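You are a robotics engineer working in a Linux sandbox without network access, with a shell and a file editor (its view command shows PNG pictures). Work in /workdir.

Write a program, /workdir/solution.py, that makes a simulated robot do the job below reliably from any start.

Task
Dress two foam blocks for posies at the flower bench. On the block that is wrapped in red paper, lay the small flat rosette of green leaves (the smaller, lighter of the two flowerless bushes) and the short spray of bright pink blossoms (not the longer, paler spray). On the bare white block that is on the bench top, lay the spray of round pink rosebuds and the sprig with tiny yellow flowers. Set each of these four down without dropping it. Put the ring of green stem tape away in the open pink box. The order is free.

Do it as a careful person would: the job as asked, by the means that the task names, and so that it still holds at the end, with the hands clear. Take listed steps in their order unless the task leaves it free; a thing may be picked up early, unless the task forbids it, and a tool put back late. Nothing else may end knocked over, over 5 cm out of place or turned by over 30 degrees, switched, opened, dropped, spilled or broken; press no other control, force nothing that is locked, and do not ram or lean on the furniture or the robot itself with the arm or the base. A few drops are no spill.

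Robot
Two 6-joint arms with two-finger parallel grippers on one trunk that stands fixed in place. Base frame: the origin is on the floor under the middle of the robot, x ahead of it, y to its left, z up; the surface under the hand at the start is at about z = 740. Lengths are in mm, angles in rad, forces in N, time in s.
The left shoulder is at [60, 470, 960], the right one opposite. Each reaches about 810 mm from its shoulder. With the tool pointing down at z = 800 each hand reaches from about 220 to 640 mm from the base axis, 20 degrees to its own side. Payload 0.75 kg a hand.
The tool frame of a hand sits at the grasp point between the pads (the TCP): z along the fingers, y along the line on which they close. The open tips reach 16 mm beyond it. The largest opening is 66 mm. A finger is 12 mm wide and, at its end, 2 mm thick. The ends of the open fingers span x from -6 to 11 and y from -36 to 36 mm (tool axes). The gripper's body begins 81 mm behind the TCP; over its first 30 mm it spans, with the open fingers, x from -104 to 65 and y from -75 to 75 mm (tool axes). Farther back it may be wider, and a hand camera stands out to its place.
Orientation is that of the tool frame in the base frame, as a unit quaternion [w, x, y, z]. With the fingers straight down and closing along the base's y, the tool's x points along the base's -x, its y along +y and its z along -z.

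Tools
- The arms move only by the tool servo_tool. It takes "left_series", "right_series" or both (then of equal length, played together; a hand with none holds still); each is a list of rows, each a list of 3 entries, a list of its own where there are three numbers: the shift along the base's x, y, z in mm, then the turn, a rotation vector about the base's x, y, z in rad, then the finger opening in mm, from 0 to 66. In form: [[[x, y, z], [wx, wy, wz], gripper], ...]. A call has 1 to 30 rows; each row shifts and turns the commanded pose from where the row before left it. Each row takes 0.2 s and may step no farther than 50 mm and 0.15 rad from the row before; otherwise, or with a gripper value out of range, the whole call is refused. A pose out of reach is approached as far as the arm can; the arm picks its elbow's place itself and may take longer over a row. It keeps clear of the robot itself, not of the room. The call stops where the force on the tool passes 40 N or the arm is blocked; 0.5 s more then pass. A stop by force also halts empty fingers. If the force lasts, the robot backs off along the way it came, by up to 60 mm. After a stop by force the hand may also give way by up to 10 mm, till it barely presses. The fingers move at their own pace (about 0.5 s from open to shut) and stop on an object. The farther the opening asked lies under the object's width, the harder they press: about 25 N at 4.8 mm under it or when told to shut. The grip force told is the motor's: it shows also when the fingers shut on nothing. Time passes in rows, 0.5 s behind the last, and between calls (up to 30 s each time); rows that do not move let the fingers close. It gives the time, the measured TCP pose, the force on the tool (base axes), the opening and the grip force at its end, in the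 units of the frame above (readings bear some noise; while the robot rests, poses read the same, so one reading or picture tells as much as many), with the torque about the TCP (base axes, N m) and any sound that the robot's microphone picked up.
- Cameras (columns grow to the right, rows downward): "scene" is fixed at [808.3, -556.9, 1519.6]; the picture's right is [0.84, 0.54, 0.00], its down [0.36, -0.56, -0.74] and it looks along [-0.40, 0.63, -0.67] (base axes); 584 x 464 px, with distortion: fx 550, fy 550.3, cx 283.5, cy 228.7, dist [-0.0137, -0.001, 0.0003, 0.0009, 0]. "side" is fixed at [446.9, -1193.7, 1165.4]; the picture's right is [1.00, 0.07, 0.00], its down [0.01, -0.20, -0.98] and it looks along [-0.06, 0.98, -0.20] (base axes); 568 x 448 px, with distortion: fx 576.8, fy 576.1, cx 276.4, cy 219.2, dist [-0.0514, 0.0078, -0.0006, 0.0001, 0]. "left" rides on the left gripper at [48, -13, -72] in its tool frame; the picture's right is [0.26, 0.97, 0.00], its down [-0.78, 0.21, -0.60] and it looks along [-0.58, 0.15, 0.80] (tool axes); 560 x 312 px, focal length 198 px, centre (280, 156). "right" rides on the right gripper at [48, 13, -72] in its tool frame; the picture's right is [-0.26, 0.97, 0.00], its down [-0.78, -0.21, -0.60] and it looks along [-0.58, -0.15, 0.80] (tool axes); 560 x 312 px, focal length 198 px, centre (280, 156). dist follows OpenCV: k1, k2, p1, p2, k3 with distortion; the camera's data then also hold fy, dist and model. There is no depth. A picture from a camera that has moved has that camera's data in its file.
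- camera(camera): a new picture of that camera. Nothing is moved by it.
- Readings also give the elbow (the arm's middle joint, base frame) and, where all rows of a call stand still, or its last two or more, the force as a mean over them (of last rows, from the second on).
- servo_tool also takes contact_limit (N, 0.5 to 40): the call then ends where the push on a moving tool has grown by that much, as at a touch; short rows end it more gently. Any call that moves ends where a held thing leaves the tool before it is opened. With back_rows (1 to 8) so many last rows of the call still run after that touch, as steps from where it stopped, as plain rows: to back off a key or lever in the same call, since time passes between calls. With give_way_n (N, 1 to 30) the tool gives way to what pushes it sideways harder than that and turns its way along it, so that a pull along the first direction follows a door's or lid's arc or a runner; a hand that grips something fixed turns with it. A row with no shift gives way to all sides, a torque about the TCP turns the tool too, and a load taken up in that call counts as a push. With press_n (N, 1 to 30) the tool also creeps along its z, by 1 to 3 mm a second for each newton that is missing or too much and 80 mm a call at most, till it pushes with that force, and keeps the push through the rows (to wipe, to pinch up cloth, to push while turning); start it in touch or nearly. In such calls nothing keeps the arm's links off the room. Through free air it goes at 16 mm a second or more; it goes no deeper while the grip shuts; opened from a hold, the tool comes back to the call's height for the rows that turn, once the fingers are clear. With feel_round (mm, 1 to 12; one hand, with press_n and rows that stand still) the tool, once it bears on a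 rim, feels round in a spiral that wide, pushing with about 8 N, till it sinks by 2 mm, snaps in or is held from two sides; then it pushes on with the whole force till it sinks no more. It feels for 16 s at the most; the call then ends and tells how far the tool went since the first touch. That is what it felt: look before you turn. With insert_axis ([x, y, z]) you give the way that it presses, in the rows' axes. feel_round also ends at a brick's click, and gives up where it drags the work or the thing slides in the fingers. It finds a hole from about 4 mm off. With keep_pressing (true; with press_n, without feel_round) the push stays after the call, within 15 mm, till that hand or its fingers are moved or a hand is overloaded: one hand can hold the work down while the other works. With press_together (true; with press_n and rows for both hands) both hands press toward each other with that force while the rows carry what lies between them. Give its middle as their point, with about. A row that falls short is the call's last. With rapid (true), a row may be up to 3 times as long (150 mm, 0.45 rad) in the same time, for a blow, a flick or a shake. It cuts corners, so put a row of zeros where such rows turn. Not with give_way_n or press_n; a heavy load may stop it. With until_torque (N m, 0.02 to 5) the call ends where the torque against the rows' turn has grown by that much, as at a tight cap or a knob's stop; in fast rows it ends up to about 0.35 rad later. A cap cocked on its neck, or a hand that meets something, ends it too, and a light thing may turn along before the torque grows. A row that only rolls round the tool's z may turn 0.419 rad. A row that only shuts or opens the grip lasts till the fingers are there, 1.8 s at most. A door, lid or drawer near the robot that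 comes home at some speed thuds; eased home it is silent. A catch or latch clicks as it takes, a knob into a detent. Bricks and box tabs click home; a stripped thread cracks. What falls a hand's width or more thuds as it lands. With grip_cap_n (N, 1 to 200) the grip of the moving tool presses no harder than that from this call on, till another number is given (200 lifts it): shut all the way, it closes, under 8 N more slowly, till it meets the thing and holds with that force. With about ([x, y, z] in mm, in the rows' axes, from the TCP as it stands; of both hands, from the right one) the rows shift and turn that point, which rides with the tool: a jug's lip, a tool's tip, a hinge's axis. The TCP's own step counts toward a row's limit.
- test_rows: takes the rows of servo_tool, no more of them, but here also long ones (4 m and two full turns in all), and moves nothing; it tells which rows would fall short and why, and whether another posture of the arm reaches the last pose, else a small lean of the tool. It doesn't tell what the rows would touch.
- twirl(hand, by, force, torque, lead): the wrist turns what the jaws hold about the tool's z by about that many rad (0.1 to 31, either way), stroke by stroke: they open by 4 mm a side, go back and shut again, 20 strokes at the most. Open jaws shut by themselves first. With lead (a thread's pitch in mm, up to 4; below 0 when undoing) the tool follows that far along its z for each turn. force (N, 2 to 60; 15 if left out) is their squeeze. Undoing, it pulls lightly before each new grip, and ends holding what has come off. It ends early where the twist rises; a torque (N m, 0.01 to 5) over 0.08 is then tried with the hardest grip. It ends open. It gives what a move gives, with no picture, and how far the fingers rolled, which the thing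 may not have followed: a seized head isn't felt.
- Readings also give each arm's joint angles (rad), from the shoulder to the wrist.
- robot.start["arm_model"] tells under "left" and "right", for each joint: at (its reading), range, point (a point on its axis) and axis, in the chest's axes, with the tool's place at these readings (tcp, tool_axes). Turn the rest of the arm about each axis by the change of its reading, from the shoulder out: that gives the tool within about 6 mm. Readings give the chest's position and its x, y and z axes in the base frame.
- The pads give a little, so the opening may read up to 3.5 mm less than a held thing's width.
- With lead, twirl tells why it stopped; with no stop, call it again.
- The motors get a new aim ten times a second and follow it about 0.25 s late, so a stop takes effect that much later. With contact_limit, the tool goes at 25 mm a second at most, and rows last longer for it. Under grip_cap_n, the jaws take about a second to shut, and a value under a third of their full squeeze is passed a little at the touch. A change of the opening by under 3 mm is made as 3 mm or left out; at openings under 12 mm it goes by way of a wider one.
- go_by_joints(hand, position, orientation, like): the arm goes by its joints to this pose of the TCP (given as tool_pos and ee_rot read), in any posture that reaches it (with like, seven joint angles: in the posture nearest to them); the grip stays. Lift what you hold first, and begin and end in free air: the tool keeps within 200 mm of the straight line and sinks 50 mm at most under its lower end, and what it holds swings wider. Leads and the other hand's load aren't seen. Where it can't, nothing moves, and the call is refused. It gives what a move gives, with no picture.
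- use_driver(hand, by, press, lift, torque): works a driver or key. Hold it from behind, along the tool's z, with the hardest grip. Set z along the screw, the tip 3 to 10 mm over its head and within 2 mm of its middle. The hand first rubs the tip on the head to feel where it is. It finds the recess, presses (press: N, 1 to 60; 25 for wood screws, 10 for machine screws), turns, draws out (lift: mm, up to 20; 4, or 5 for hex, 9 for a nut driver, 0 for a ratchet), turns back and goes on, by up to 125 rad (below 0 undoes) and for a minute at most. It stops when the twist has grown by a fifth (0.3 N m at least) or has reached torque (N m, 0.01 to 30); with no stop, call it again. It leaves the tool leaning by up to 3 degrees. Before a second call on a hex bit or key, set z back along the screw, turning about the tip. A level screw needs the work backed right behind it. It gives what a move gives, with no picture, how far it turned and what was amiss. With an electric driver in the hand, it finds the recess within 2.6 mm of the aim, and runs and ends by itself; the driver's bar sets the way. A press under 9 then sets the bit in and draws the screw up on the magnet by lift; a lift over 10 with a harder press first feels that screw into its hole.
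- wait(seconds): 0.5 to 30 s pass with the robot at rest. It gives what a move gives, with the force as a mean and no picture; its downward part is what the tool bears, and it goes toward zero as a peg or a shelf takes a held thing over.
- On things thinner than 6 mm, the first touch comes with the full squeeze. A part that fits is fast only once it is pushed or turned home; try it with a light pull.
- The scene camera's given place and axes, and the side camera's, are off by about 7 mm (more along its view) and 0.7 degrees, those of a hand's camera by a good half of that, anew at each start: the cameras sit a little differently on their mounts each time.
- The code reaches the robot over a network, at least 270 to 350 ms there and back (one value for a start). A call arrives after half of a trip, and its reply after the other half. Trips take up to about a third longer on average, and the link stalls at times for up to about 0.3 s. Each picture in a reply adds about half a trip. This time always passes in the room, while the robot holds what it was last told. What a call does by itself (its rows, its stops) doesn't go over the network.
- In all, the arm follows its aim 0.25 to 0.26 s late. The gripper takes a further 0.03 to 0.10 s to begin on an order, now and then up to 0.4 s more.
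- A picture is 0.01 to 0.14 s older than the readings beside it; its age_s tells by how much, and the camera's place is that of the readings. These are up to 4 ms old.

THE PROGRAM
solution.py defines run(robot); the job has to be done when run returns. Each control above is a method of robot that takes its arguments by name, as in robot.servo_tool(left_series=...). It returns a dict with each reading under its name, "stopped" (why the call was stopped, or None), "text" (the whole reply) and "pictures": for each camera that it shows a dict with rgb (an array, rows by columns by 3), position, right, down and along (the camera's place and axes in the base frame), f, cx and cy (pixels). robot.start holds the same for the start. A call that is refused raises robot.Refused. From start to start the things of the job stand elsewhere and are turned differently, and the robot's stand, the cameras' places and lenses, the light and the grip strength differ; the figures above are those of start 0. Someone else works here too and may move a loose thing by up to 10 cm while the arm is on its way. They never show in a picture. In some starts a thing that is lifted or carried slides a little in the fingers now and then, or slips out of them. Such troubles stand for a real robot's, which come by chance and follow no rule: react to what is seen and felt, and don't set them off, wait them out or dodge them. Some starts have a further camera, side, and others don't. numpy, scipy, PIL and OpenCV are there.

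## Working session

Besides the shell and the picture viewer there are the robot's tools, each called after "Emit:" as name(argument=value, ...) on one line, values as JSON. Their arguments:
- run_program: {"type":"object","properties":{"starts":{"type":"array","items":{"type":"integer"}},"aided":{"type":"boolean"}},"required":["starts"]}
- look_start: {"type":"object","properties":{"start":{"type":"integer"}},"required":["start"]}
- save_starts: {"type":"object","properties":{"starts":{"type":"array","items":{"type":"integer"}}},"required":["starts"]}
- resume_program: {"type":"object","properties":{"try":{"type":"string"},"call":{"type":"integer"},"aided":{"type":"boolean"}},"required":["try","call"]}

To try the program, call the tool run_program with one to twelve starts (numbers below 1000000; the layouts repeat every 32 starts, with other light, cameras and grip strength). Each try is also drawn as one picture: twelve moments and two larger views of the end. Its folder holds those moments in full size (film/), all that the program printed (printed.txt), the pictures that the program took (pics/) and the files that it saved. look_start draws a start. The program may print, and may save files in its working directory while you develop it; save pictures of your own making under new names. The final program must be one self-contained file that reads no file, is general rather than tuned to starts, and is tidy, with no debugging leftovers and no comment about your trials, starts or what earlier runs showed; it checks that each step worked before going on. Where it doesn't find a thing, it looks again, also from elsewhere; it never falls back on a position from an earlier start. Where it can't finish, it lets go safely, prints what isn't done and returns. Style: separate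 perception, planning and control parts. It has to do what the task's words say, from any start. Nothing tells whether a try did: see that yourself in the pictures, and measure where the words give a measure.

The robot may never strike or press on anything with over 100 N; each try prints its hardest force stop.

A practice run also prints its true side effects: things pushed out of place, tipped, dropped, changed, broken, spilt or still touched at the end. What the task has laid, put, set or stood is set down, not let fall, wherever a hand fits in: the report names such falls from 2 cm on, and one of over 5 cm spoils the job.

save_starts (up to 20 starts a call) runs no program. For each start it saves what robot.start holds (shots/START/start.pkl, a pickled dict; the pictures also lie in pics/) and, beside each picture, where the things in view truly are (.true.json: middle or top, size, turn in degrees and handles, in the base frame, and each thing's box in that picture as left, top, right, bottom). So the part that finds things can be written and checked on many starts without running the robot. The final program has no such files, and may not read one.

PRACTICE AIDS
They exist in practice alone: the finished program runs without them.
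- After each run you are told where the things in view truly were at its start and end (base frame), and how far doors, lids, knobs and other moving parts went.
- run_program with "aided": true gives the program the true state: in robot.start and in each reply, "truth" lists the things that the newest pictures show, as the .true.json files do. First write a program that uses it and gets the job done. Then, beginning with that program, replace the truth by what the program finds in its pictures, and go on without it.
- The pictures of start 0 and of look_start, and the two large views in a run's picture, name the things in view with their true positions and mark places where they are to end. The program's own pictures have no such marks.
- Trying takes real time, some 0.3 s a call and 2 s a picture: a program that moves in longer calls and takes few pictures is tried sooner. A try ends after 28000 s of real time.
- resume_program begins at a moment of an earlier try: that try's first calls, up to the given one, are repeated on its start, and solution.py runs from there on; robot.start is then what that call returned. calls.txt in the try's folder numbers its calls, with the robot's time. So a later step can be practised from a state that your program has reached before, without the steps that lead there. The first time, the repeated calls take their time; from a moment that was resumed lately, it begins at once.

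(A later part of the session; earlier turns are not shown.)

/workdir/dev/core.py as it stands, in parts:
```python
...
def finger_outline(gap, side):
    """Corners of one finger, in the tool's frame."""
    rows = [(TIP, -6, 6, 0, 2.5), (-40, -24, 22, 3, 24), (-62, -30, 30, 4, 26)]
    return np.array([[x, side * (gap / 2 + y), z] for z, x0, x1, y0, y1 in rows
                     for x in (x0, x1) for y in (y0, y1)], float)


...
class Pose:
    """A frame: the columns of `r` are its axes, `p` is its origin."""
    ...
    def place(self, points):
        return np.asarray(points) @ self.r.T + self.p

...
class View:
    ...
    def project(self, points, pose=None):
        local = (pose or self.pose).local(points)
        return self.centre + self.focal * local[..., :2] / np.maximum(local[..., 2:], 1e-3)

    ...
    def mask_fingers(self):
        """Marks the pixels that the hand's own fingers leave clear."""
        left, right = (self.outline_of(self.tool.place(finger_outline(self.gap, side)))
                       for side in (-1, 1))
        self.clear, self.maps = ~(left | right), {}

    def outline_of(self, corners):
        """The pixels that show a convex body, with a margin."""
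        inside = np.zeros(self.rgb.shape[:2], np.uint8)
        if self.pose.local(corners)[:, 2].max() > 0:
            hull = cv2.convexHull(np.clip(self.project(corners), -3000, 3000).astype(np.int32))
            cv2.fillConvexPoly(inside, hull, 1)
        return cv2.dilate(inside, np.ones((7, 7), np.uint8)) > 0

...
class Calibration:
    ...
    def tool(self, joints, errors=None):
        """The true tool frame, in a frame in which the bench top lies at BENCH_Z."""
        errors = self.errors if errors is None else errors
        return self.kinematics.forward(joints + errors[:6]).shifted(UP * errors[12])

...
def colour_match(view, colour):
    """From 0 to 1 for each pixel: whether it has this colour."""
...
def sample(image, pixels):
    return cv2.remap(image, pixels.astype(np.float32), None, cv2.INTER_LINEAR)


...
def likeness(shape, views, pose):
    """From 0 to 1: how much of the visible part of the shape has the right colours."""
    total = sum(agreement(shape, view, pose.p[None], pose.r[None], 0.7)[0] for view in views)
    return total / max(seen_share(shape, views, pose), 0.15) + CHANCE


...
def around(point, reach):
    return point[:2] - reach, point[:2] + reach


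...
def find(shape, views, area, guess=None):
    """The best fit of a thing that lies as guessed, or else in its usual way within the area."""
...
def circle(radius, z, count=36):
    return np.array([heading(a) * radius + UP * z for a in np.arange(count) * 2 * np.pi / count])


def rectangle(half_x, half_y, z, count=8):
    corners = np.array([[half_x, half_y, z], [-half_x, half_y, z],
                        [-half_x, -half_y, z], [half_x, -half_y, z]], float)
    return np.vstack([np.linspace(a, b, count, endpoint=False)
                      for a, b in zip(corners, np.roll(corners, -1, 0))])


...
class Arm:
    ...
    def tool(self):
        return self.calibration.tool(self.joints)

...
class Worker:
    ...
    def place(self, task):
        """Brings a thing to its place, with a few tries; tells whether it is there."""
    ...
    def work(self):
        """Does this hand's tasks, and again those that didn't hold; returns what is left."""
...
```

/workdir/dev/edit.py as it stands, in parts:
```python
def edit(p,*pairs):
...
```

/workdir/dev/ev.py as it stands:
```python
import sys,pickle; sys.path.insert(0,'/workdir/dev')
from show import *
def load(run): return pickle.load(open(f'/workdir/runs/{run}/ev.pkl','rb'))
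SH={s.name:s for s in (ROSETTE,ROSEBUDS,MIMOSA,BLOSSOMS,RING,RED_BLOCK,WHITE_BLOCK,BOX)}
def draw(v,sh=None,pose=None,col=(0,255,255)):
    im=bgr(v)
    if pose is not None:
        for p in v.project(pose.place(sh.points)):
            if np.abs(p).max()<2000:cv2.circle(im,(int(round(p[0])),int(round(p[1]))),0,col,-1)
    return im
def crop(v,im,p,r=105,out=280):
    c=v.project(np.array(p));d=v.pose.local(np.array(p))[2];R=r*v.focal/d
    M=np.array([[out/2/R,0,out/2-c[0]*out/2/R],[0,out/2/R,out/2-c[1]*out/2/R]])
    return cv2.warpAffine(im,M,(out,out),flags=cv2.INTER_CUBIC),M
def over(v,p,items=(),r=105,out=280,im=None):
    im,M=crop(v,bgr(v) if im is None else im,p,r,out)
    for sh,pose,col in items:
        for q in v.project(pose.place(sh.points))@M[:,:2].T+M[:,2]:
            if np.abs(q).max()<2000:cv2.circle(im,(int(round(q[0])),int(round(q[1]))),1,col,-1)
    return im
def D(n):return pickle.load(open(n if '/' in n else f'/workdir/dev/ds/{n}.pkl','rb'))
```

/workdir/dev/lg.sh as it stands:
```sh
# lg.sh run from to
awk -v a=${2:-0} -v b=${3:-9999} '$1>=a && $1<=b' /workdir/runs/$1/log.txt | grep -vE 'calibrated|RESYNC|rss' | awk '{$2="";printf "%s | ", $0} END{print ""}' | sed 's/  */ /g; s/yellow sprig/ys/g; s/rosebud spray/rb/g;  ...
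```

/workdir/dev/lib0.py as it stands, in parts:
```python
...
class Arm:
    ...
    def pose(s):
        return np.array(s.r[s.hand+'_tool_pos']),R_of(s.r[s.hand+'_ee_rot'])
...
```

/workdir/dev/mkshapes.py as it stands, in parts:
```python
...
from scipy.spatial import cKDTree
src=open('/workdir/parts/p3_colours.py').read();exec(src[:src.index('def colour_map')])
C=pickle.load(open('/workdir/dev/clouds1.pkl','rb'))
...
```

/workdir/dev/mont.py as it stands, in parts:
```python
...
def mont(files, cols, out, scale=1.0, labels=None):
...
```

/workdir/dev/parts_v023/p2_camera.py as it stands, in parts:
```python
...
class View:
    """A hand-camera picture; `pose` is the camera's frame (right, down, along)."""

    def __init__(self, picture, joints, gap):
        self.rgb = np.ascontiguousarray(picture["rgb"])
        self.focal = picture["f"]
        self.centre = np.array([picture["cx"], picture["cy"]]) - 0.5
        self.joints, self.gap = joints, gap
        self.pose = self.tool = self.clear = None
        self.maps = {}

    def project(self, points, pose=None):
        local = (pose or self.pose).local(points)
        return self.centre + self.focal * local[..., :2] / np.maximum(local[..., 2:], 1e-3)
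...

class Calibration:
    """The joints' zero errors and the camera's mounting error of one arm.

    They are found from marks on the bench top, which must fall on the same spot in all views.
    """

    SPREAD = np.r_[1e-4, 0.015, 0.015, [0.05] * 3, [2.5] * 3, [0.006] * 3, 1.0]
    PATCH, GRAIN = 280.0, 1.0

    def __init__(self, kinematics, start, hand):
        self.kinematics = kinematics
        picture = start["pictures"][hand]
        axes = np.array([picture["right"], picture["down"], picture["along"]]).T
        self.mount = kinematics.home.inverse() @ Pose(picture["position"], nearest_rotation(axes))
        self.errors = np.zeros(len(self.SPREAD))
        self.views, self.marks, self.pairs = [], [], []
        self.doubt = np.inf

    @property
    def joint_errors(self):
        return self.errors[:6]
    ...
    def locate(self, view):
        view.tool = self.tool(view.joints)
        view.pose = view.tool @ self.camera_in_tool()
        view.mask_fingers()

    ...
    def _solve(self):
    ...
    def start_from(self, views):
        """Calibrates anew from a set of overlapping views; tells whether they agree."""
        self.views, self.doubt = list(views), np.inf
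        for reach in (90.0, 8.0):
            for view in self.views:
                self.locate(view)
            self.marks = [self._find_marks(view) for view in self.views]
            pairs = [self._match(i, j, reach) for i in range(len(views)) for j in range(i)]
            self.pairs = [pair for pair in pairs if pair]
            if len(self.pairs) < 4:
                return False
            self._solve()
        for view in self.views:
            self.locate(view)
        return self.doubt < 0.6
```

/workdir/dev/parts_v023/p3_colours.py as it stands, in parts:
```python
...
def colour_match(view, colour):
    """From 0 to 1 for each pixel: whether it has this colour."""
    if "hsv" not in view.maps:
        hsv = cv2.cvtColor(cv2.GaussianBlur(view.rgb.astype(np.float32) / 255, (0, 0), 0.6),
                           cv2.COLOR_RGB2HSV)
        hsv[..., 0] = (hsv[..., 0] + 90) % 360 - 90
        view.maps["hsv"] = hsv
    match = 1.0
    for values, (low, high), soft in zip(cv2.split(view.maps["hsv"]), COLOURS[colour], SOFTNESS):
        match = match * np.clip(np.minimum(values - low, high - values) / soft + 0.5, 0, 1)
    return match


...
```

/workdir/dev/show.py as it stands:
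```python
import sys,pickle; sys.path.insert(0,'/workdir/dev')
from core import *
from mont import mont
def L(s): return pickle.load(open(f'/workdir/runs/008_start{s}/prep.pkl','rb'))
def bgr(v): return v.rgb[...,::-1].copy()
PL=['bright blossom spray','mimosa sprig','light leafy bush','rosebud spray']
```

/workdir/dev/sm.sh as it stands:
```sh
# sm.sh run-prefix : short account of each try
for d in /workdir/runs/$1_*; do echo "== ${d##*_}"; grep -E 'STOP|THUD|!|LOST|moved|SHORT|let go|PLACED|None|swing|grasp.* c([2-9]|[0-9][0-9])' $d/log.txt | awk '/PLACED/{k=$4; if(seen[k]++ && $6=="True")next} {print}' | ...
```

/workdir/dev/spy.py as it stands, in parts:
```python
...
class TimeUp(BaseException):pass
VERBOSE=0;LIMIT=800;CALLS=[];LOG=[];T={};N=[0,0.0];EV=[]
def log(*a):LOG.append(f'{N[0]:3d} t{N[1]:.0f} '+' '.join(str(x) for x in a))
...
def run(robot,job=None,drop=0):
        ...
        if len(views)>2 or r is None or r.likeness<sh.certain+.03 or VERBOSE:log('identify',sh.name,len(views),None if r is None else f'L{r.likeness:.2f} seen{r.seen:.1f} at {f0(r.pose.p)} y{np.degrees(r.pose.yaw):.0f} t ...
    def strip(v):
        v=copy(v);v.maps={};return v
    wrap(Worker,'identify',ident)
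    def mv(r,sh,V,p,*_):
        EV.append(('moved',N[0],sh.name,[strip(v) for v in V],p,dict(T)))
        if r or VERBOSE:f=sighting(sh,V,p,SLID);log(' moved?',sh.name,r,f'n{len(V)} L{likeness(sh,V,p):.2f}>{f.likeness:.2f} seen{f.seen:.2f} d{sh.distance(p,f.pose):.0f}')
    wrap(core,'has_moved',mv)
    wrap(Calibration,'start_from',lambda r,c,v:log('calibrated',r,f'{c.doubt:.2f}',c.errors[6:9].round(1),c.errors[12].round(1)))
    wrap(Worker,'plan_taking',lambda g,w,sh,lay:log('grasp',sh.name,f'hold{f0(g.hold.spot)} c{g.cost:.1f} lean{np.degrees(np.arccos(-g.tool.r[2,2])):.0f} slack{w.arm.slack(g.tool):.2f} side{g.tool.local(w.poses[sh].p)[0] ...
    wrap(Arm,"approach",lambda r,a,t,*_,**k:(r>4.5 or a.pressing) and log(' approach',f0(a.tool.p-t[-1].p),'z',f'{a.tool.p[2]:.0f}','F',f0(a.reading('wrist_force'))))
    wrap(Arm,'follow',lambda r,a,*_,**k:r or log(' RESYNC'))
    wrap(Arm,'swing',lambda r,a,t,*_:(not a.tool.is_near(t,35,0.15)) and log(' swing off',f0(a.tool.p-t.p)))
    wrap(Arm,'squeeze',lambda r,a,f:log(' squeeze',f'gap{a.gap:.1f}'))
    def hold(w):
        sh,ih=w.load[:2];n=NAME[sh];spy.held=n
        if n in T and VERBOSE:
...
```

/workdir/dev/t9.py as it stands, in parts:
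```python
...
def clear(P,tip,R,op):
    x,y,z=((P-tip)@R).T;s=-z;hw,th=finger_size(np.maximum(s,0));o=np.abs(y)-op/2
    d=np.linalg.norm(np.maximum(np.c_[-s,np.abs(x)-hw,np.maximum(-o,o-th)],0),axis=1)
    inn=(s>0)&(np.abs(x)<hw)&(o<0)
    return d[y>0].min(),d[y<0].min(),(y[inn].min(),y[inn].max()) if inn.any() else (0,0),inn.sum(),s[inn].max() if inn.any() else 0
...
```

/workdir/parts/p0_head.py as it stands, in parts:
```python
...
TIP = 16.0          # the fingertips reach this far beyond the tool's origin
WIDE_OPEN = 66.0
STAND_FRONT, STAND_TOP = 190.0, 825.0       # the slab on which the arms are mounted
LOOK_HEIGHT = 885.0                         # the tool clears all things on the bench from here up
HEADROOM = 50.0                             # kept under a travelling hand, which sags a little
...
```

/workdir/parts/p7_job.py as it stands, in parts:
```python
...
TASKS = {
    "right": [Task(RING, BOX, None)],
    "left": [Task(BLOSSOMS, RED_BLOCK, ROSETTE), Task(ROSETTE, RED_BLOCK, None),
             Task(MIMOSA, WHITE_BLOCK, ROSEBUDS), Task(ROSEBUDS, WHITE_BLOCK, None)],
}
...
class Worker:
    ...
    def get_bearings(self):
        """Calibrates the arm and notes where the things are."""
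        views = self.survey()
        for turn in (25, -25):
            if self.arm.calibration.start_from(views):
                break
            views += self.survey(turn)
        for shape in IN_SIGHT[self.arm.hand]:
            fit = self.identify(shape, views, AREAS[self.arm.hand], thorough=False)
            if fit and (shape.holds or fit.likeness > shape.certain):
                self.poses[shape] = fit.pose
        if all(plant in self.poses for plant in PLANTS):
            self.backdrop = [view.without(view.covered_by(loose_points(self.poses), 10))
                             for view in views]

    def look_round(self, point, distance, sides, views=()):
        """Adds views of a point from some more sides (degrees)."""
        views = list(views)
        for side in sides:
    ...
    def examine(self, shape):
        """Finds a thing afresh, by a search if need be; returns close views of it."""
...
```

Emit:
run_program(starts=[88,89,90,91,92,93,99,100], aided=true)

```text
start 88: the program ran to its end; ended at 802 s after 332 calls; force stops 0; side effects: none; picture: runs/025_start88/film.png
truly, at the start (base frame, mm): light leafy bush middle [292.0, 305.0, 766.0], turned -8.0 degrees; wrapped foam block middle [344.0, 63.0, 761.0], turned 68.0 degrees; rosebud spray middle [354.0, 513.0, 756.0], turned -42.0 degrees; foam block middle [440.0, 240.0, 763.0], turned -90.0 degrees; mimosa sprig middle [590.0, 68.0, 759.0], turned -91.0 degrees; bright blossom spray middle [735.0, 270.0, 766.0], turned -90.0 degrees; green stem tape middle [286.0, -196.0, 746.0], turned -169.0 degrees; gift box middle [420.0, -220.0, 788.0], turned -90.0 degrees; black paper offcut middle [607.0, -97.0, 744.0], its own corners [[533.0, -40.0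, 756.0], [550.0, -154.0, 751.0], [675.0, -178.0, 741.0], [669.0, -15.0, 740.0]], 100% lying open
truly, at the end (base frame, mm): light leafy bush middle [292.0, 305.0, 766.0], turned -8.0 degrees; wrapped foam block middle [344.0, 63.0, 761.0], turned 68.0 degrees; rosebud spray middle [354.0, 513.0, 756.0], turned -42.0 degrees; foam block middle [440.0, 240.0, 763.0], turned -90.0 degrees; mimosa sprig middle [590.0, 68.0, 759.0], turned -91.0 degrees; bright blossom spray middle [735.0, 270.0, 766.0], turned -90.0 degrees; green stem tape middle [414.0, -230.0, 750.0], turned 16.0 degrees; gift box middle [420.0, -220.0, 788.0], turned -90.0 degrees; black paper offcut middle [607.0, -97.0, 744.0], its own corners [[533.0, -40.0, 756.0], [550.0, -154.0, 751.0], [675.0, -178.0, 741.0], [669.0, -15.0, 740.0]], 100% lying open; gold wrapping sheet middle [587.0, -273.0, 747.0], its own corners [[499.0, -201.0, 750.0], [515.0, -362.0, 740.0], [674.0, -348.0, 740.0], [660.0, -184.0, 740.0]], 100% lying open; short maroon offcut middle [636.0, -109.0, 742.0], its own corners [[595.0, -81.0, 742.0], [580.0, -156.0, 748.0], [691.0, -184.0, 741.0], [678.0, -15.0, 740.0]], 100% lying open; small grey offcut middle [640.0, -343.0, 747.0], its own corners [[617.0, -278.0, 754.0], [622.0, -346.0, 745.0], [662.0, -454.0, 741.0], [660.0, -293.0, 753.0]], 100% lying open
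Setback: the tape ring can't be found.
Setback: the tape ring can't be found.
Setback: the tape ring can't be found.
Setback: the tape ring can't be found.
Setback: the tape ring can't be found.
time up

start 89: the program ran to its end; ended at 445 s after 199 calls; force stops 0; side effects: none; picture: runs/025_start89/film.png
truly, at the start (base frame, mm): light leafy bush middle [277.0, 283.0, 766.0], turned -90.0 degrees; wrapped foam block middle [347.0, 32.0, 761.0], turned -23.0 degrees; rosebud spray middle [457.0, 447.0, 756.0], turned -100.0 degrees; foam block middle [425.0, 234.0, 763.0], turned -89.0 degrees; mimosa sprig middle [593.0, 67.0, 759.0], turned -87.0 degrees; bright blossom spray middle [735.0, 270.0, 766.0], turned -90.0 degrees; green stem tape middle [277.0, -142.0, 746.0], turned 3.0 degrees; gift box middle [422.0, -303.0, 788.0], turned -170.0 degrees; black paper offcut middle [607.0, -97.0, 744.0], its own corners [[533.0, -40.0, 756.0], [550.0, -154.0, 751.0], [675.0, -178.0, 741.0], [669.0, -15.0, 740.0]], 100% lying open; short maroon offcut middle [636.0, -109.0, 742.0], its own corners [[595.0, -81.0, 742.0], [580.0, -156.0, 748.0], [691.0, -184.0, 741.0], [678.0, -15.0, 740.0]], 100% lying open; gold wrapping sheet middle [587.0, -273.0, 747.0], its own corners [[499.0, -201.0, 750.0], [515.0, -362.0, 740.0], [674.0, -348.0, 740.0], [660.0, -184.0, 740.0]], 100% lying open
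truly, at the end (base frame, mm): light leafy bush middle [352.0, -8.0, 807.0], turned 77.0 degrees; wrapped foam block middle [345.0, 35.0, 761.0], turned -23.0 degrees; rosebud spray middle [410.0, 273.0, 798.0], turned 8.0 degrees; foam block middle [423.0, 235.0, 763.0], turned -89.0 degrees; mimosa sprig middle [443.0, 217.0, 802.0], turned 134.0 degrees; bright blossom spray middle [355.0, 49.0, 807.0], turned -179.0 degrees; green stem tape middle [414.0, -307.0, 750.0], turned 87.0 degrees; gift box middle [422.0, -303.0, 788.0], turned -170.0 degrees; gold wrapping sheet middle [587.0, -273.0, 747.0], its own corners [[499.0, -201.0, 750.0], [515.0, -362.0, 740.0], [674.0, -348.0, 740.0], [660.0, -184.0, 740.0]], 100% lying open; small grey offcut middle [640.0, -343.0, 747.0], its own corners [[617.0, -278.0, 754.0], [622.0, -346.0, 745.0], [662.0, -454.0, 741.0], [660.0, -293.0, 753.0]], 100% lying open

start 90: the program ran to its end; ended at 458 s after 204 calls; force stops 0; side effects: none; picture: runs/025_start90/film.png
truly, at the start (base frame, mm): light leafy bush middle [256.0, 212.0, 766.0], turned -173.0 degrees; wrapped foam block middle [336.0, -20.0, 761.0], turned -63.0 degrees; rosebud spray middle [391.0, 477.0, 756.0], turned 70.0 degrees; foam block middle [398.0, 173.0, 763.0], turned 178.0 degrees; mimosa sprig middle [540.0, 18.0, 759.0], turned -91.0 degrees; bright blossom spray middle [685.0, 220.0, 766.0], turned -90.0 degrees; green stem tape middle [230.0, -170.0, 746.0], turned -90.0 degrees; gift box middle [281.0, -324.0, 788.0], turned 67.0 degrees; black paper offcut middle [557.0, -147.0, 744.0], its own corners [[483.0, -90.0, 756.0], [500.0, -204.0, 751.0], [625.0, -228.0, 741.0], [619.0, -65.0, 740.0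]], 100% lying open; red wrapping square middle [676.0, 76.0, 740.0], its own corners [[621.0, 156.0, 740.0], [570.0, 27.0, 740.0], [742.0, -13.0, 740.0], [773.0, 133.0, 740.0]], 100% lying open
truly, at the end (base frame, mm): light leafy bush middle [385.0, -60.0, 807.0], turned -128.0 degrees; wrapped foam block middle [335.0, -15.0, 761.0], turned -64.0 degrees; rosebud spray middle [395.0, 204.0, 804.0], turned 114.0 degrees; foam block middle [398.0, 173.0, 763.0], turned 178.0 degrees; mimosa sprig middle [376.0, 150.0, 802.0], turned 35.0 degrees; bright blossom spray middle [342.0, 0.0, 806.0], turned -131.0 degrees; green stem tape middle [272.0, -330.0, 750.0], turned -14.0 degrees; gift box middle [281.0, -324.0, 788.0], turned 67.0 degrees; gold wrapping sheet middle [537.0, -323.0, 747.0], its own corners [[449.0, -251.0, 750.0], [465.0, -412.0, 740.0], [624.0, -398.0, 740.0], [610.0, -234.0, 740.0]], 100% lying open; small grey offcut middle [590.0, -393.0, 747.0], its own corners [[567.0, -328.0, 754.0], [572.0, -396.0, 745.0], [612.0, -504.0, 741.0], [610.0, -343.0, 753.0]], 100% lying open; long grey sheet middle [658.0, -408.0, 744.0], its own corners [[504.0, -302.0, 753.0], [476.0, -449.0, 740.0], [812.0, -514.0, 738.0], [840.0, -366.0, 747.0]], 100% lying open; gold-edged maroon offcut middle [679.0, -352.0, 749.0], its own corners [[529.0, -213.0, 748.0], [505.0, -380.0, 747.0], [844.0, -446.0, 742.0], [837.0, -368.0, 751.0]], 100% lying open

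start 91: the program ran to its end; ended at 432 s after 197 calls; force stops 0; side effects: none; picture: runs/025_start91/film.png
truly, at the start (base frame, mm): light leafy bush middle [277.0, 383.0, 766.0], turned -90.0 degrees; wrapped foam block middle [383.0, 175.0, 761.0], turned 134.0 degrees; rosebud spray middle [392.0, 617.0, 756.0], turned 42.0 degrees; foam block middle [429.0, 405.0, 763.0], turned 3.0 degrees; mimosa sprig middle [590.0, 168.0, 759.0], turned -91.0 degrees; bright blossom spray middle [735.0, 370.0, 766.0], turned -90.0 degrees; green stem tape middle [360.0, -94.0, 746.0], turned 111.0 degrees; gift box middle [394.0, -253.0, 788.0], turned -169.0 degrees; small grey offcut middle [640.0, -243.0, 747.0], its own corners [[617.0, -178.0, 754.0], [622.0, -246.0, 745.0], [662.0, -354.0, 741.0], [660.0, -193.0, 753.0]], 100% lying open
truly, at the end (base frame, mm): light leafy bush middle [388.0, 224.0, 807.0], turned -115.0 degrees; wrapped foam block middle [383.0, 176.0, 761.0], turned 133.0 degrees; rosebud spray middle [423.0, 373.0, 816.0], turned -49.0 degrees; foam block middle [429.0, 405.0, 763.0], turned 3.0 degrees; mimosa sprig middle [438.0, 424.0, 802.0], turned -124.0 degrees; bright blossom spray middle [368.0, 170.0, 806.0], turned -19.0 degrees; green stem tape middle [390.0, -261.0, 750.0], turned -122.0 degrees; gift box middle [392.0, -260.0, 788.0], turned -169.0 degrees

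start 92: the program ran to its end; ended at 432 s after 201 calls; force stops 0; side effects: none; picture: runs/025_start92/film.png
truly, at the start (base frame, mm): light leafy bush middle [277.0, 283.0, 766.0], turned -90.0 degrees; wrapped foam block middle [324.0, 81.0, 761.0], turned -84.0 degrees; rosebud spray middle [342.0, 437.0, 756.0], turned 164.0 degrees; foam block middle [432.0, 249.0, 763.0], turned -172.0 degrees; mimosa sprig middle [590.0, 68.0, 759.0], turned -91.0 degrees; bright blossom spray middle [735.0, 269.0, 766.0], turned -90.0 degrees; green stem tape middle [352.0, -74.0, 746.0], turned 64.0 degrees; gift box middle [388.0, -321.0, 788.0], turned -156.0 degrees
truly, at the end (base frame, mm): light leafy bush middle [285.0, 54.0, 807.0], turned 3.0 degrees; wrapped foam block middle [324.0, 81.0, 761.0], turned -84.0 degrees; rosebud spray middle [393.0, 234.0, 799.0], turned 108.0 degrees; foam block middle [430.0, 251.0, 763.0], turned -172.0 degrees; mimosa sprig middle [446.0, 272.0, 802.0], turned -115.0 degrees; bright blossom spray middle [336.0, 86.0, 806.0], turned 123.0 degrees; green stem tape middle [377.0, -324.0, 750.0], turned 21.0 degrees; gift box middle [388.0, -321.0, 788.0], turned -156.0 degrees; gold wrapping sheet middle [587.0, -273.0, 747.0], its own corners [[499.0, -201.0, 750.0], [515.0, -362.0, 740.0], [674.0, -348.0, 740.0], [660.0, -184.0, 740.0]], 100% lying open; small grey offcut middle [640.0, -343.0, 747.0], its own corners [[617.0, -278.0, 754.0], [621.0, -346.0, 745.0], [662.0, -454.0, 741.0], [660.0, -293.0, 753.0]], 100% lying open
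truly, parts that move: tool drawer slides from 0 (shut) to 300 (open) mm: 0 at the start, 0 to 0 on the way, 0 at the end

start 93: the program ran to its end; ended at 461 s after 201 calls; force stops 0; side effects: none; picture: runs/025_start93/film.png
truly, at the start (base frame, mm): light leafy bush middle [285.0, 300.0, 766.0], turned 177.0 degrees; wrapped foam block middle [383.0, 80.0, 761.0], turned -111.0 degrees; rosebud spray middle [389.0, 526.0, 756.0], turned -57.0 degrees; foam block middle [440.0, 240.0, 763.0], turned -90.0 degrees; mimosa sprig middle [590.0, 68.0, 759.0], turned -91.0 degrees; bright blossom spray middle [735.0, 270.0, 766.0], turned -90.0 degrees; green stem tape middle [366.0, -144.0, 746.0], turned 94.0 degrees; gift box middle [351.0, -326.0, 788.0], turned 66.0 degrees
truly, at the end (base frame, mm): light leafy bush middle [417.0, 92.0, 816.0], turned 136.0 degrees; wrapped foam block middle [384.0, 81.0, 761.0], turned -112.0 degrees; rosebud spray middle [461.0, 252.0, 801.0], turned 41.0 degrees; foam block middle [439.0, 240.0, 763.0], turned -90.0 degrees; mimosa sprig middle [412.0, 265.0, 802.0], turned -39.0 degrees; bright blossom spray middle [362.0, 63.0, 799.0], turned -123.0 degrees; green stem tape middle [343.0, -336.0, 750.0], turned -78.0 degrees; gift box middle [351.0, -327.0, 788.0], turned 66.0 degrees; gold wrapping sheet middle [587.0, -273.0, 747.0], its own corners [[499.0, -201.0, 750.0], [515.0, -362.0, 740.0], [674.0, -348.0, 740.0], [660.0, -184.0, 740.0]], 100% lying open; small grey offcut middle [640.0, -343.0, 747.0], its own corners [[617.0, -278.0, 754.0], [622.0, -346.0, 745.0], [662.0, -454.0, 741.0], [660.0, -293.0, 753.0]], 100% lying open

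start 99: the program ran to its end; ended at 446 s after 197 calls; force stops 0; side effects: none; picture: runs/025_start99/film.png
truly, at the start (base frame, mm): light leafy bush middle [277.0, 283.0, 766.0], turned -90.0 degrees; wrapped foam block middle [410.0, 47.0, 761.0], turned 127.0 degrees; rosebud spray middle [442.0, 476.0, 759.0], turned 133.0 degrees; foam block middle [445.0, 239.0, 763.0], turned -8.0 degrees; mimosa sprig middle [590.0, 68.0, 760.0], turned -92.0 degrees; bright blossom spray middle [735.0, 270.0, 766.0], turned -90.0 degrees; green stem tape middle [276.0, -128.0, 746.0], turned 87.0 degrees; gift box middle [402.0, -340.0, 788.0], turned -13.0 degrees; black paper offcut middle [607.0, -97.0, 744.0], its own corners [[533.0, -40.0, 756.0], [550.0, -154.0, 751.0], [675.0, -179.0, 741.0], [669.0, -15.0, 740.0]], 100% lying open; short maroon offcut middle [636.0, -109.0, 742.0], its own corners [[595.0, -81.0, 742.0], [580.0, -156.0, 748.0], [691.0, -184.0, 741.0], [678.0, -15.0, 740.0]], 100% lying open; gold wrapping sheet middle [587.0, -273.0, 747.0], its own corners [[499.0, -201.0, 750.0], [515.0, -362.0, 740.0], [674.0, -348.0, 740.0], [660.0, -184.0, 740.0]], 100% lying open
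truly, at the end (base frame, mm): light leafy bush middle [454.0, 44.0, 807.0], turned -170.0 degrees; wrapped foam block middle [410.0, 47.0, 761.0], turned 126.0 degrees; rosebud spray middle [414.0, 240.0, 805.0], turned 122.0 degrees; foam block middle [443.0, 240.0, 763.0], turned -8.0 degrees; mimosa sprig middle [459.0, 261.0, 802.0], turned -142.0 degrees; bright blossom spray middle [397.0, 61.0, 806.0], turned -111.0 degrees; green stem tape middle [391.0, -343.0, 750.0], turned -78.0 degrees; gift box middle [402.0, -340.0, 788.0], turned -13.0 degrees; gold wrapping sheet middle [587.0, -273.0, 747.0], its own corners [[499.0, -201.0, 750.0], [515.0, -362.0, 740.0], [674.0, -348.0, 740.0], [660.0, -184.0, 740.0]], 100% lying open; small grey offcut middle [640.0, -343.0, 747.0], its own corners [[617.0, -278.0, 754.0], [622.0, -346.0, 745.0], [662.0, -454.0, 741.0], [660.0, -293.0, 753.0]], 100% lying open

start 100: the program ran to its end; ended at 466 s after 204 calls; force stops 0; side effects: none; picture: runs/025_start100/film.png
truly, at the start (base frame, mm): light leafy bush middle [277.0, 283.0, 766.0], turned -90.0 degrees; wrapped foam block middle [422.0, -1.0, 761.0], turned -165.0 degrees; rosebud spray middle [362.0, 506.0, 756.0], turned -134.0 degrees; foam block middle [445.0, 229.0, 763.0], turned 86.0 degrees; mimosa sprig middle [590.0, 68.0, 759.0], turned -91.0 degrees; bright blossom spray middle [735.0, 270.0, 766.0], turned -90.0 degrees; green stem tape middle [282.0, -262.0, 746.0], turned -3.0 degrees; gift box middle [413.0, -254.0, 788.0], turned -1.0 degrees; black paper offcut middle [607.0, -97.0, 744.0], its own corners [[533.0, -40.0, 756.0], [550.0, -154.0, 751.0], [675.0, -178.0, 741.0], [669.0, -15.0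, 740.0]], 100% lying open
truly, at the end (base frame, mm): light leafy bush middle [399.0, -41.0, 809.0], turned -115.0 degrees; wrapped foam block middle [423.0, -1.0, 761.0], turned -165.0 degrees; rosebud spray middle [464.0, 239.0, 800.0], turned 31.0 degrees; foam block middle [445.0, 229.0, 763.0], turned 86.0 degrees; mimosa sprig middle [415.0, 261.0, 802.0], turned -46.0 degrees; bright blossom spray middle [424.0, 13.0, 804.0], turned 145.0 degrees; green stem tape middle [401.0, -261.0, 750.0], turned -166.0 degrees; gift box middle [413.0, -254.0, 788.0], turned -1.0 degrees; gold wrapping sheet middle [587.0, -273.0, 747.0], its own corners [[499.0, -201.0, 750.0], [515.0, -362.0, 740.0], [674.0, -348.0, 740.0], [660.0, -184.0, 740.0]], 100% lying open; small grey offcut middle [640.0, -343.0, 747.0], its own corners [[617.0, -278.0, 754.0], [622.0, -346.0, 745.0], [662.0, -454.0, 741.0], [660.0, -293.0, 753.0]], 100% lying open
```

```bash
cd /workdir; sh dev/sm.sh 025
```

```text
== start100
22 SHORT right hand out of reach, approached as far as the arm can: row 1 (row 1: the arm would meet the robot's body; short by 3.0 mm and 0.0 rad) | 79 g8 z811 t15 -7,-12> bs -6,-11,44 t5 | 113 g46 z817 t4 25,33> lr 34,32,48 t10 | 143 g8 z810 t29 16,19> ys 27,26,39 t28 | 173 g26 z801 t23 4,-34> rb 11,-18,37 t26 | 
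== start88
40 identify tape ring 2 None true 414,-230,750,16,0 | 46 identify tape ring 5 None true 414,-230,750,16,0 | 56 identify tape ring 5 None true 414,-230,750,16,0 | 66 identify tape ring 5 None true 414,-230,750,16,0 | 76 identify tape ring 5 None true 414,-230,750,16,0 | 87 identify tape ring 5 None true 414,-230,750,16,0 | 97 identify tape ring 5 None true 414,-230,750,16,0 | 97 ! examine the tape ring can't be found | 97 ! is_placed the tape ring can't be found | 107 identify tape ring 5 None true 414,-230,750,16,0 | 117 identify tape ring 5 None true 414,-230,750,16,0 | 127 identify tape ring 5 None true 414,-230,750,16,0 | 138 identify tape ring 5 None true 414,-230,750,16,0 | 148 identify tape ring 5 None true 414,-230,750,16,0 | 148 ! examine the tape ring can't be found | 148 ! is_placed the tape ring can't be found | 158 identify tape ring 5 None true 414,-230,750,16,0 | 168 identify tape ring 5 None true 414,-230,750,16,0 | 178 identify tape ring 5 None true 414,-230,750,16,0 | 189 identify tape ring 5 None true 414,-230,750,16,0 | 199 identify tape ring 5 None true 414,-230,750,16,0 | 199 ! examine the tape ring can't be found | 199 ! take the tape ring can't be found | 209 identify tape ring 5 None true 414,-230,750,16,0 | 219 identify tape ring 5 None true 414,-230,750,16,0 | 229 identify tape ring 5 None true 414,-230,750,16,0 | 240 identify tape ring 5 None true 414,-230,750,16,0 | 250 identify tape ring 5 None true 414,-230,750,16,0 | 250 ! examine the tape ring 
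== start89
79 g10 z815 t23 -6,14> bs 4,17,46 t8 | 112 g46 z806 t4 21,-37> lr 23,-37,46 t2 | 143 g7 z806 t26 -15,-25> ys 16,22,39 t28 | 174 g28 z801 t25 30,7> rb -38,-12,35 t21 | 
== start90
83 g7 z807 t10 -5,14> bs -10,13,45 t7 | 114 g45 z810 t6 26,-45> lr 62,25,46 t2 | 145 g8 z807 t26 -16,-26> ys 21,22,39 t28 | 175 g28 z809 t28 -0,30> rb 4,-31,41 t31 | 199 moved? red block n2 L0.81>0.94 seen0.82 d11 | 
== start91
80 g9 z810 t12 -6,15> bs 6,15,45 t8 | 109 g47 z817 t21 26,-40> lr 32,-36,46 t3 | 139 g9 z806 t25 15,19> ys 13,16,39 t28 | 172 g27 z809 t28 5,-35> rb -8,-32,53 t44 | 
== start92
78 g10 z811 t15 -6,15> bs -4,12,45 t8 | 113 g46 z806 t4 26,-41> lr 23,-42,46 t2 | 143 g10 z807 t27 16,21> ys -16,-21,39 t28 | 176 g28 z800 t25 -30,-6> rb 39,12,36 t19 | 
== start93
79 g6 z834 t53 7,-15> bs 25,-13,39 t3 | 110 g45 z818 t18 -27,29> lr -23,26,55 t14 | 141 g9 z805 t27 16,20> ys -23,-25,39 t28 | 170 g28 z804 t25 12,-30> rb -12,22,38 t27 | 
== start99
79 g9 z809 t12 9,10> bs 18,3,45 t7 | 112 g45 z817 t14 -35,-34> lr -28,-34,46 t2 | 142 g8 z808 t28 -14,-25> ys 14,21,39 t23 | 172 g26 z814 t31 20,4> rb -29,-4,42 t18 | 
```

```bash
cd /workdir; sh dev/lg.sh 025_start88 0 46; grep -E 'red|rosette' runs/025_start90/log.txt | cut -c1-130; sh dev/lg.sh 025_start93 58 125
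```

```text
10 id pink box 5 L0.79 seen4.3 at 425,-220,741 y1 t0 true 420,-220,788,-90,0 | 10 id tr 5 L0.51 seen3.0 at 293,-197,739 y2 t0 true 286,-196,746,-169,0 | 10 id red block 5 L0.92 seen2.7 at 350,64,740 y68 t0 true 344,63,761,68,0 | 14 grasp tr hold-34,-24,7 c0.1 lean0 slack0.40 side-1 | 23 ~ tape 286,-196,746,-169,0 -> 288,-193,746,-169,0 | 24 squeeze gap7.7 | 25 ~ tape 288,-193,746,-169,0 -> 282,-200,774,-169,2 | 32 let go gap7.4 416,-229,762,15,13 plan -3,-3,14 y-171 | 33 ~ tape 416,-229,762,15,13 -> 413,-231,762,15,12 | 34 ~ tape 413,-231,762,15,12 -> 414,-230,750,16,0 | 40 id tr 2 None true 414,-230,750,16,0 | 46 id tr 5 None true 414,-230,750,16,0 | 
 10 t20 identify red block 5 L0.91 seen4.2 at 342,-18,740 y-63 t0 true 336,-20,761,-63,0
 59 t131 identify red block 6 L0.90 seen1.2 at 338,-29,740 y24 t0 true 336,-20,761,-63,0
 59 t131 identify leaf rosette 6 L0.95 seen1.4 at 249,209,741 y5 t4 true 256,212,766,-173,2
 95 t218 grasp leaf rosette hold15,47,27 c0.0 lean0 slack0.31 side47
115 t258   ~ red 336,-18,760,-64,0 -> 335,-15,760,-64,0
122 t273 PLACED leaf rosette True est 23,-45,42 y25 t4 true 62,25,46 t2
195 t433 PLACED leaf rosette True est 23,-44,42 y25 t4 true 62,25,46 t2
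199 t443  moved? red block True n2 L0.81>0.94 seen0.82 d11
61 grasp bs hold-47,8,50 c0.9 lean24 slack0.17 side-25 | 71 squeeze gap12.7 | 72 ~ blossom 736,271,766,-90,9 -> 731,274,779,-91,16 | 79 let go gap6.4 368,78,834,-100,53 plan 7,-15,42 y120 | 81 ~ blossom 366,79,833,-103,54 -> 364,64,800,-123,3 | 87 PLACED bs True est 23,-14,33 y78 t11 true 25,-13,39 t3 | 91 grasp lr hold15,47,27 c0.0 lean0 slack0.31 side-48 | 103 squeeze gap46.0 | 104 ~ leaf 284,300,766,179,3 -> 278,302,800,179,2 | 110 let go gap45.5 419,98,818,132,18 plan -27,29,40 y60 | 112 ~ leaf 417,100,818,132,18 -> 417,92,816,136,14 | 118 PLACED lr True est -25,22,51 y65 t16 true -23,26,55 t14 | 122 grasp ys hold10,55,33 c1.2 lean25 slack0.13 side-42 | 
```

```bash
cd /workdir; export OMP_NUM_THREADS=1; cat > dev/e12.py <<'E'
import sys,glob; sys.path.insert(0,'/workdir/dev')
from ev import *
E=load('025_start88');ims=[]
e=[e for e in E if e[2]=='tape ring' and e[1]==46][0];P=e[6]['poses'];f=find(RING,e[3],around(P['pink box'].p,140),P['tape ring']);print(f.likeness,f.seen,f.pose.p,P['tape ring'].p)
for v in e[3][:4]:
    ims+=[over(v,f.pose.p,[],90)]
    colour_match(v,'tape');px=v.project(f.pose.place(RING.marks[0][1]))[None];h=sample(v.maps['hsv'],px)[0];print(np.percentile(h,[10,50,90],axis=0).T.round(2).tolist())
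for v in e[3][:4]:
    m=np.dstack([colour_match(v,'card'),colour_match(v,'tape'),v.clear*.2]);ims+=[over(v,f.pose.p,[(RING,f.pose,(0,0,255))],90,im=(m*255).astype(np.uint8))]
E=load('025_start90')
e=[e for e in E if e[2]=='red block' and e[0]=='identify']
for k in e[1:2]:
    for v in k[3][1:3]:ims+=[over(v,k[4].pose.p+UP*40,[(RED_BLOCK,k[4].pose,(0,255,255))],130)]
for k in e[2:3]:
    for v in k[3][:2]:ims+=[over(v,k[4].pose.p+UP*40,[(RED_BLOCK,k[4].pose,(0,255,255))],130)]
mont(ims,4,'/workdir/view/m0.png')
E
python3 dev/e12.py
```

```text
0.37662122 5.000001 [ 420.09214486 -231.41149242  739.79900149] [ 421.98999191 -223.19468195  754.74476718]
[[109.77, 119.15, 126.04], [0.25, 0.31, 0.34], [0.26, 0.32, 0.41]]
[[110.03, 122.57, 126.85], [0.23, 0.29, 0.34], [0.21, 0.27, 0.35]]
[[108.57, 121.74, 141.42], [0.15, 0.23, 0.28], [0.3, 0.37, 0.46]]
[[98.48, 116.63, 122.34], [0.23, 0.26, 0.3], [0.22, 0.28, 0.37]]
```

View /workdir/view/m0.png

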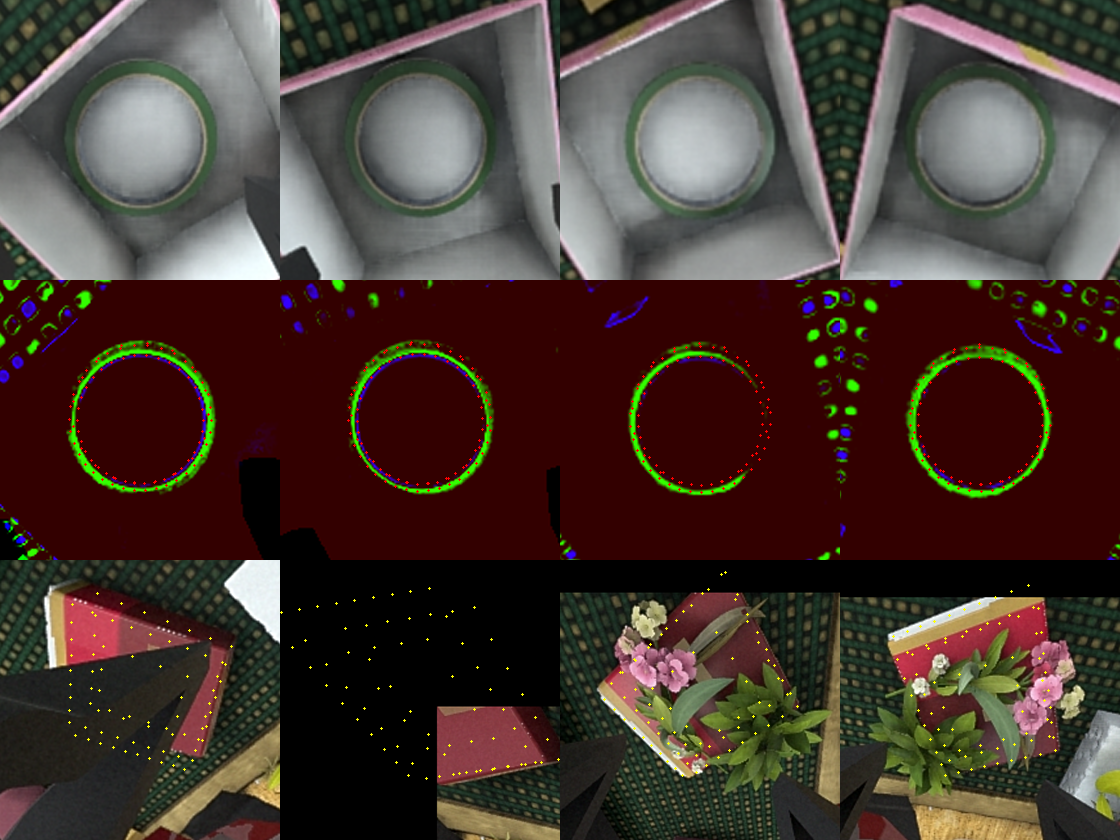

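```bash
cd /workdir; export OMP_NUM_THREADS=1; cat > dev/e19.py <<'E'
"""Extracts a compact set of identify events for colour work."""
import sys,glob,os; sys.path.insert(0,'/workdir/dev')
from ev import *
os.makedirs('/workdir/dev/cs',exist_ok=True)
for f in sorted(sum((glob.glob(f'/workdir/runs/{p}_*/ev.pkl') for p in sys.argv[1:]),[])):
    run=f.split('/')[-2];E=pickle.load(open(f,'rb'));out=[];seen=set()
    for e in E:
        if e[0]!='identify':continue
        P=e[6]['poses'];pose=e[4].pose if e[4] else None
        if pose is None and run=='025_start88' and e[1]==40:pose=Pose([420,-231.4,739.8])
        if pose is None:continue
        key=(e[2],len(e[3])>2 and len(P)<7 and e[1]<70,pose.p[2]>765 or (e[2]=='tape ring' and e[1]>30),e[3][0].rgb.sum() if e[2]=='red block' and e[1]<70 else 0)
        if key in seen:continue
        seen.add(key);out.append(dict(n=e[1],name=e[2],views=e[3],pose=pose,poses=P,survey=key[1],placed=key[2],area=e[6]['area']))
    pickle.dump(out,open(f'/workdir/dev/cs/{run}.pkl','wb'))
E
python3 dev/e19.py 017 018 022 024 025; du -sh dev/cs; cat > dev/e20.py <<'E'
import sys,glob; sys.path.insert(0,'/workdir/dev')
from ev import *
def finger(V):
    px=[]
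    for v in V:
        m=np.zeros(v.clear.shape,bool)
        for s in(-1,1):m|=v.outline_of(v.tool.place(finger_outline(v.gap,s)))
        m=cv2.erode(m.astype(np.uint8),np.ones((25,25),np.uint8))>0;px.append(v.rgb[m].astype(float))
    px=np.vstack(px);px=px[px.sum(1)>np.percentile(px.sum(1),50)]
    return np.median(np.log((px[:,[0,2]]+1)/(px[:,[1]]+1)),0),px.mean()
def ref(d,pts):
    px=[]
    for v in d['views']:
        q=v.project(d['pose'].place(pts))[None];ok=sample(np.float32(v.clear),q)[0]>.9;px+=list(sample(np.float32(v.rgb),q)[0][ok])
    px=np.array(px);return np.median(np.log((px[:,[0,2]]+1)/(px[:,[1]]+1)),0),np.median(px)
R=[]
for f in sorted(glob.glob('/workdir/dev/cs/*.pkl')):
    D_=pickle.load(open(f,'rb'));row=[]
    for name,pts in(('pink box',rectangle(40,40,97)),('tape ring',circle(43.5,12)),('white block',rectangle(35,35,46)),('leaf rosette',ROSETTE.points)):
        d=[d for d in D_ if d['name']==name]
        if not d:row+=[np.nan]*6;continue
        d=d[0];a,fa=finger(d['views']);b,fb=ref(d,pts);row+=[*a,fa,*b,fb]
    R.append(row)
R=np.array(R);np.set_printoptions(precision=3,suppress=True)
for k,n in enumerate(('box','tape','white','rosette')):
    X=R[:,6*k:6*k+6];X=X[~np.isnan(X[:,0])];print(n,len(X),'mean',X.mean(0),'sd',X.std(0),'sd of diff',(X[:,3:5]-X[:,:2]).std(0),np.log(X[:,5]/X[:,2]).std().round(2),np.log(X[:,5]).std().round(2))
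E
python3 dev/e20.py
```

```text
774M	dev/cs
box 40 mean [  0.015   0.01   58.548   0.042  -0.021 158.501] sd [ 0.026  0.022  5.715  0.023  0.018 20.269] sd of diff [0.009 0.008] 0.09 0.13
tape 40 mean [ 0.015  0.01  58.548 -0.342 -0.443 86.834] sd [0.026 0.022 5.715 0.041 0.037 8.894] sd of diff [0.035 0.036] 0.07 0.11
white 39 mean [  0.021  -0.009  62.563  -0.017   0.009 234.261] sd [ 0.027  0.021  5.145  0.02   0.014 11.848] sd of diff [0.009 0.011] 0.07 0.05
rosette 39 mean [ 0.021 -0.009 62.563 -0.187 -0.897 67.498] sd [0.027 0.021 5.145 0.023 0.065 6.095] sd of diff [0.009 0.057] 0.08 0.09
```

```bash
cd /workdir; export OMP_NUM_THREADS=1; cat > dev/e21.py <<'E'
import sys,glob; sys.path.insert(0,'/workdir/dev')
from ev import *
import core
def gains(V):
    px=[]
    for v in V:
        m=cv2.erode(np.uint8(~v.clear),np.ones((25,25),np.uint8))>0;px.append(v.rgb[m].astype(float))
    px=np.vstack(px)+1;px=px[px.sum(1)>np.median(px.sum(1))]
    return np.median(px[:,[1]]/px,0),px.mean()
R=defaultdict(list)
for f in sorted(glob.glob('/workdir/dev/cs/*.pkl')):
    D_=pickle.load(open(f,'rb'));G={}
    for d in D_:
        hand='R' if d['n']<=12 or d['name'] in('tape ring','pink box') else 'L'
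        if hand not in G:
            for v in d['views']:v.mask_fingers()
            G[hand]=gains(d['views'])
        if d['survey'] and d['name'] not in('tape ring','pink box','red block','white block'):continue
        if '017' in f and d['pose'].r[2,2]<.9:continue
        sh=SH[d['name']];row=[]
        for g in(1,G[hand][0],G[hand][0]*[1.018,1,1],G[hand][0]*[1.018,1,1]*(60.5/G[hand][1])**.6):
            V=[]
            for v in d['views']:v=copy(v);v.maps={};v.rgb=np.float32(v.rgb*g);V.append(v)
            row.append(likeness(sh,V,d['pose']))
        R[d['name'],bool(d['placed'])].append(row)
for k,X in sorted(R.items()):
    X=np.array(X);print(k,len(X),' | '.join(f'{x.min():.2f} {np.percentile(x,10):.2f} {np.median(x):.2f}' for x in X.T))
E
python3 dev/e21.py
```

```text
('blossom spray', False) 39 0.72 0.77 0.84 | 0.72 0.79 0.85 | 0.72 0.79 0.85 | 0.71 0.79 0.84
('blossom spray', True) 37 0.51 0.73 0.82 | 0.49 0.73 0.80 | 0.50 0.74 0.82 | 0.49 0.75 0.81
('leaf rosette', False) 38 0.97 0.97 0.98 | 0.96 0.98 0.98 | 0.96 0.98 0.98 | 0.96 0.97 0.98
('leaf rosette', True) 38 0.83 0.96 0.97 | 0.82 0.95 0.97 | 0.82 0.95 0.97 | 0.82 0.95 0.97
('pink box', False) 43 0.68 0.79 0.82 | 0.67 0.78 0.82 | 0.67 0.79 0.83 | 0.67 0.79 0.83
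('red block', False) 83 0.45 0.81 0.90 | 0.46 0.81 0.90 | 0.46 0.81 0.90 | 0.46 0.81 0.90
('rosebud spray', False) 38 0.56 0.68 0.83 | 0.56 0.68 0.83 | 0.56 0.68 0.83 | 0.55 0.66 0.83
('rosebud spray', True) 32 0.44 0.71 0.82 | 0.43 0.69 0.82 | 0.44 0.70 0.82 | 0.42 0.74 0.81
('tape ring', False) 80 0.51 0.68 0.81 | 0.61 0.72 0.80 | 0.68 0.76 0.83 | 0.68 0.76 0.83
('tape ring', True) 41 0.43 0.63 0.84 | 0.72 0.79 0.86 | 0.73 0.79 0.87 | 0.76 0.81 0.87
('white block', False) 41 0.48 0.78 0.84 | 0.47 0.83 0.84 | 0.47 0.83 0.84 | 0.46 0.83 0.84
('yellow sprig', False) 38 0.88 0.90 0.91 | 0.89 0.90 0.92 | 0.88 0.90 0.92 | 0.89 0.90 0.91
('yellow sprig', True) 35 0.82 0.84 0.87 | 0.80 0.83 0.87 | 0.80 0.83 0.87 | 0.80 0.83 0.87
```

```bash
cd /workdir; export OMP_NUM_THREADS=1; cat > /tmp/ed.py <<'E'
import sys; sys.path.insert(0,'/workdir/dev')
from edit import edit
edit('parts/p2_camera.py',
('''(right, down, along)."""

    def __init__(self, picture''','''(right, down, along)."""

    gains = np.ones(3)      # of red, green and blue, against the camera's colour cast

    def __init__(self, picture'''),
('''class Calibration:
    """The joints' zero errors and the camera's mounting error of one arm.
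''','''def white_balance(views):
    """The gains with which the hand's own fingers get their true grey."""
    kernel = np.ones((25, 25), np.uint8)
    pixels = np.vstack([view.rgb[cv2.erode(np.uint8(~view.clear), kernel) > 0] for view in views])
    lit = pixels[pixels.sum(1) >= np.median(pixels.sum(1))] + 1.0
    return FINGER_GREY * np.median(lit[:, [1]] / lit, 0)


class Calibration:
    """The joints' zero errors and the camera's mounting error of one arm.
'''),
('''        self.doubt = np.inf

    @property
    def joint_errors''','''        self.gains, self.doubt = View.gains, np.inf

    @property
    def joint_errors'''),
('''        view.tool = self.tool(view.joints)
''','''        view.tool, view.gains = self.tool(view.joints), self.gains
'''),
('''            self._solve()
        for view in self.views:
''','''            self._solve()
        self.gains = white_balance(views)
        for view in self.views:
'''))
edit('parts/p0_head.py',('''WIDE_OPEN = 66.0
''','''WIDE_OPEN = 66.0
FINGER_GREY = np.array([1.02, 1.0, 1.0])    # red, green and blue, as shares of the green
'''))
edit('parts/p3_colours.py',
('''        hsv = cv2.cvtColor(cv2.GaussianBlur(view.rgb.astype(np.float32) / 255, (0, 0), 0.6),
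                           cv2.COLOR_RGB2HSV)
''','''        rgb = np.float32(view.rgb * view.gains / 255)
        hsv = cv2.cvtColor(cv2.GaussianBlur(rgb, (0, 0), 0.6), cv2.COLOR_RGB2HSV)
'''))
edit('parts/p7_job.py',
('''        """Calibrates the arm and notes where the things are."""''','''        """Calibrates the arm, notes where the things are, and looks closely at where they go."""'''),
('''            if fit and (shape.holds or fit.likeness > shape.certain):
''','''            if fit:
'''),
('''                             for view in views]

    def look_round''','''                             for view in views]
        for base in dict.fromkeys(task.base for task in TASKS[self.arm.hand]):
            self.examine(base)

    def look_round'''))
edit('dev/spy.py',('LIMIT=800','LIMIT=1200'),("c.errors[12].round(1)))","c.errors[12].round(1),c.gains.round(2)))"))
E
python3 /tmp/ed.py; sh dev/mk.sh; python3 dev/mock.py 24; grep -h -A1 'squeeze' runs/02[245]_*/log.txt | grep -B1 '~ blossom 7[0-9][0-9]\|~ blossom 6[0-9][0-9]' | grep -v '^--' | awk '/squeeze/{printf "%s ",$4} /~/{n=split($NF,a,",");printf "z%s t%s | ",a[3],a[5]}'
```

```text
Not done: the rosebud spray is not at the white block.
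24 793 t1404 cpu41 -5,15,55 25,-35,55 -15,20,60 30,-15,73 []
gap12.5 z777 t9 | gap13.4 z779 t12 | gap13.3 z781 t13 | gap12.6 z774 t9 | gap13.0 z772 t8 | gap13.6 z783 t16 | gap13.3 z781 t13 | gap12.2 z783 t9 | gap12.6 z777 t14 | gap13.3 z775 t11 | gap12.6 z775 t10 | gap12.2 z772 t8 | gap13.4 z773 t5 | gap12.4 z778 t14 | gap12.5 z772 t8 | gap12.2 z775 t8 | gap11.6 z776 t10 | gap13.2 z778 t16 | gap11.2 z781 t7 | gap12.4 z777 t8 | gap12.9 z778 t13 | gap12.7 z779 t16 | gap13.3 z780 t10 | 
```

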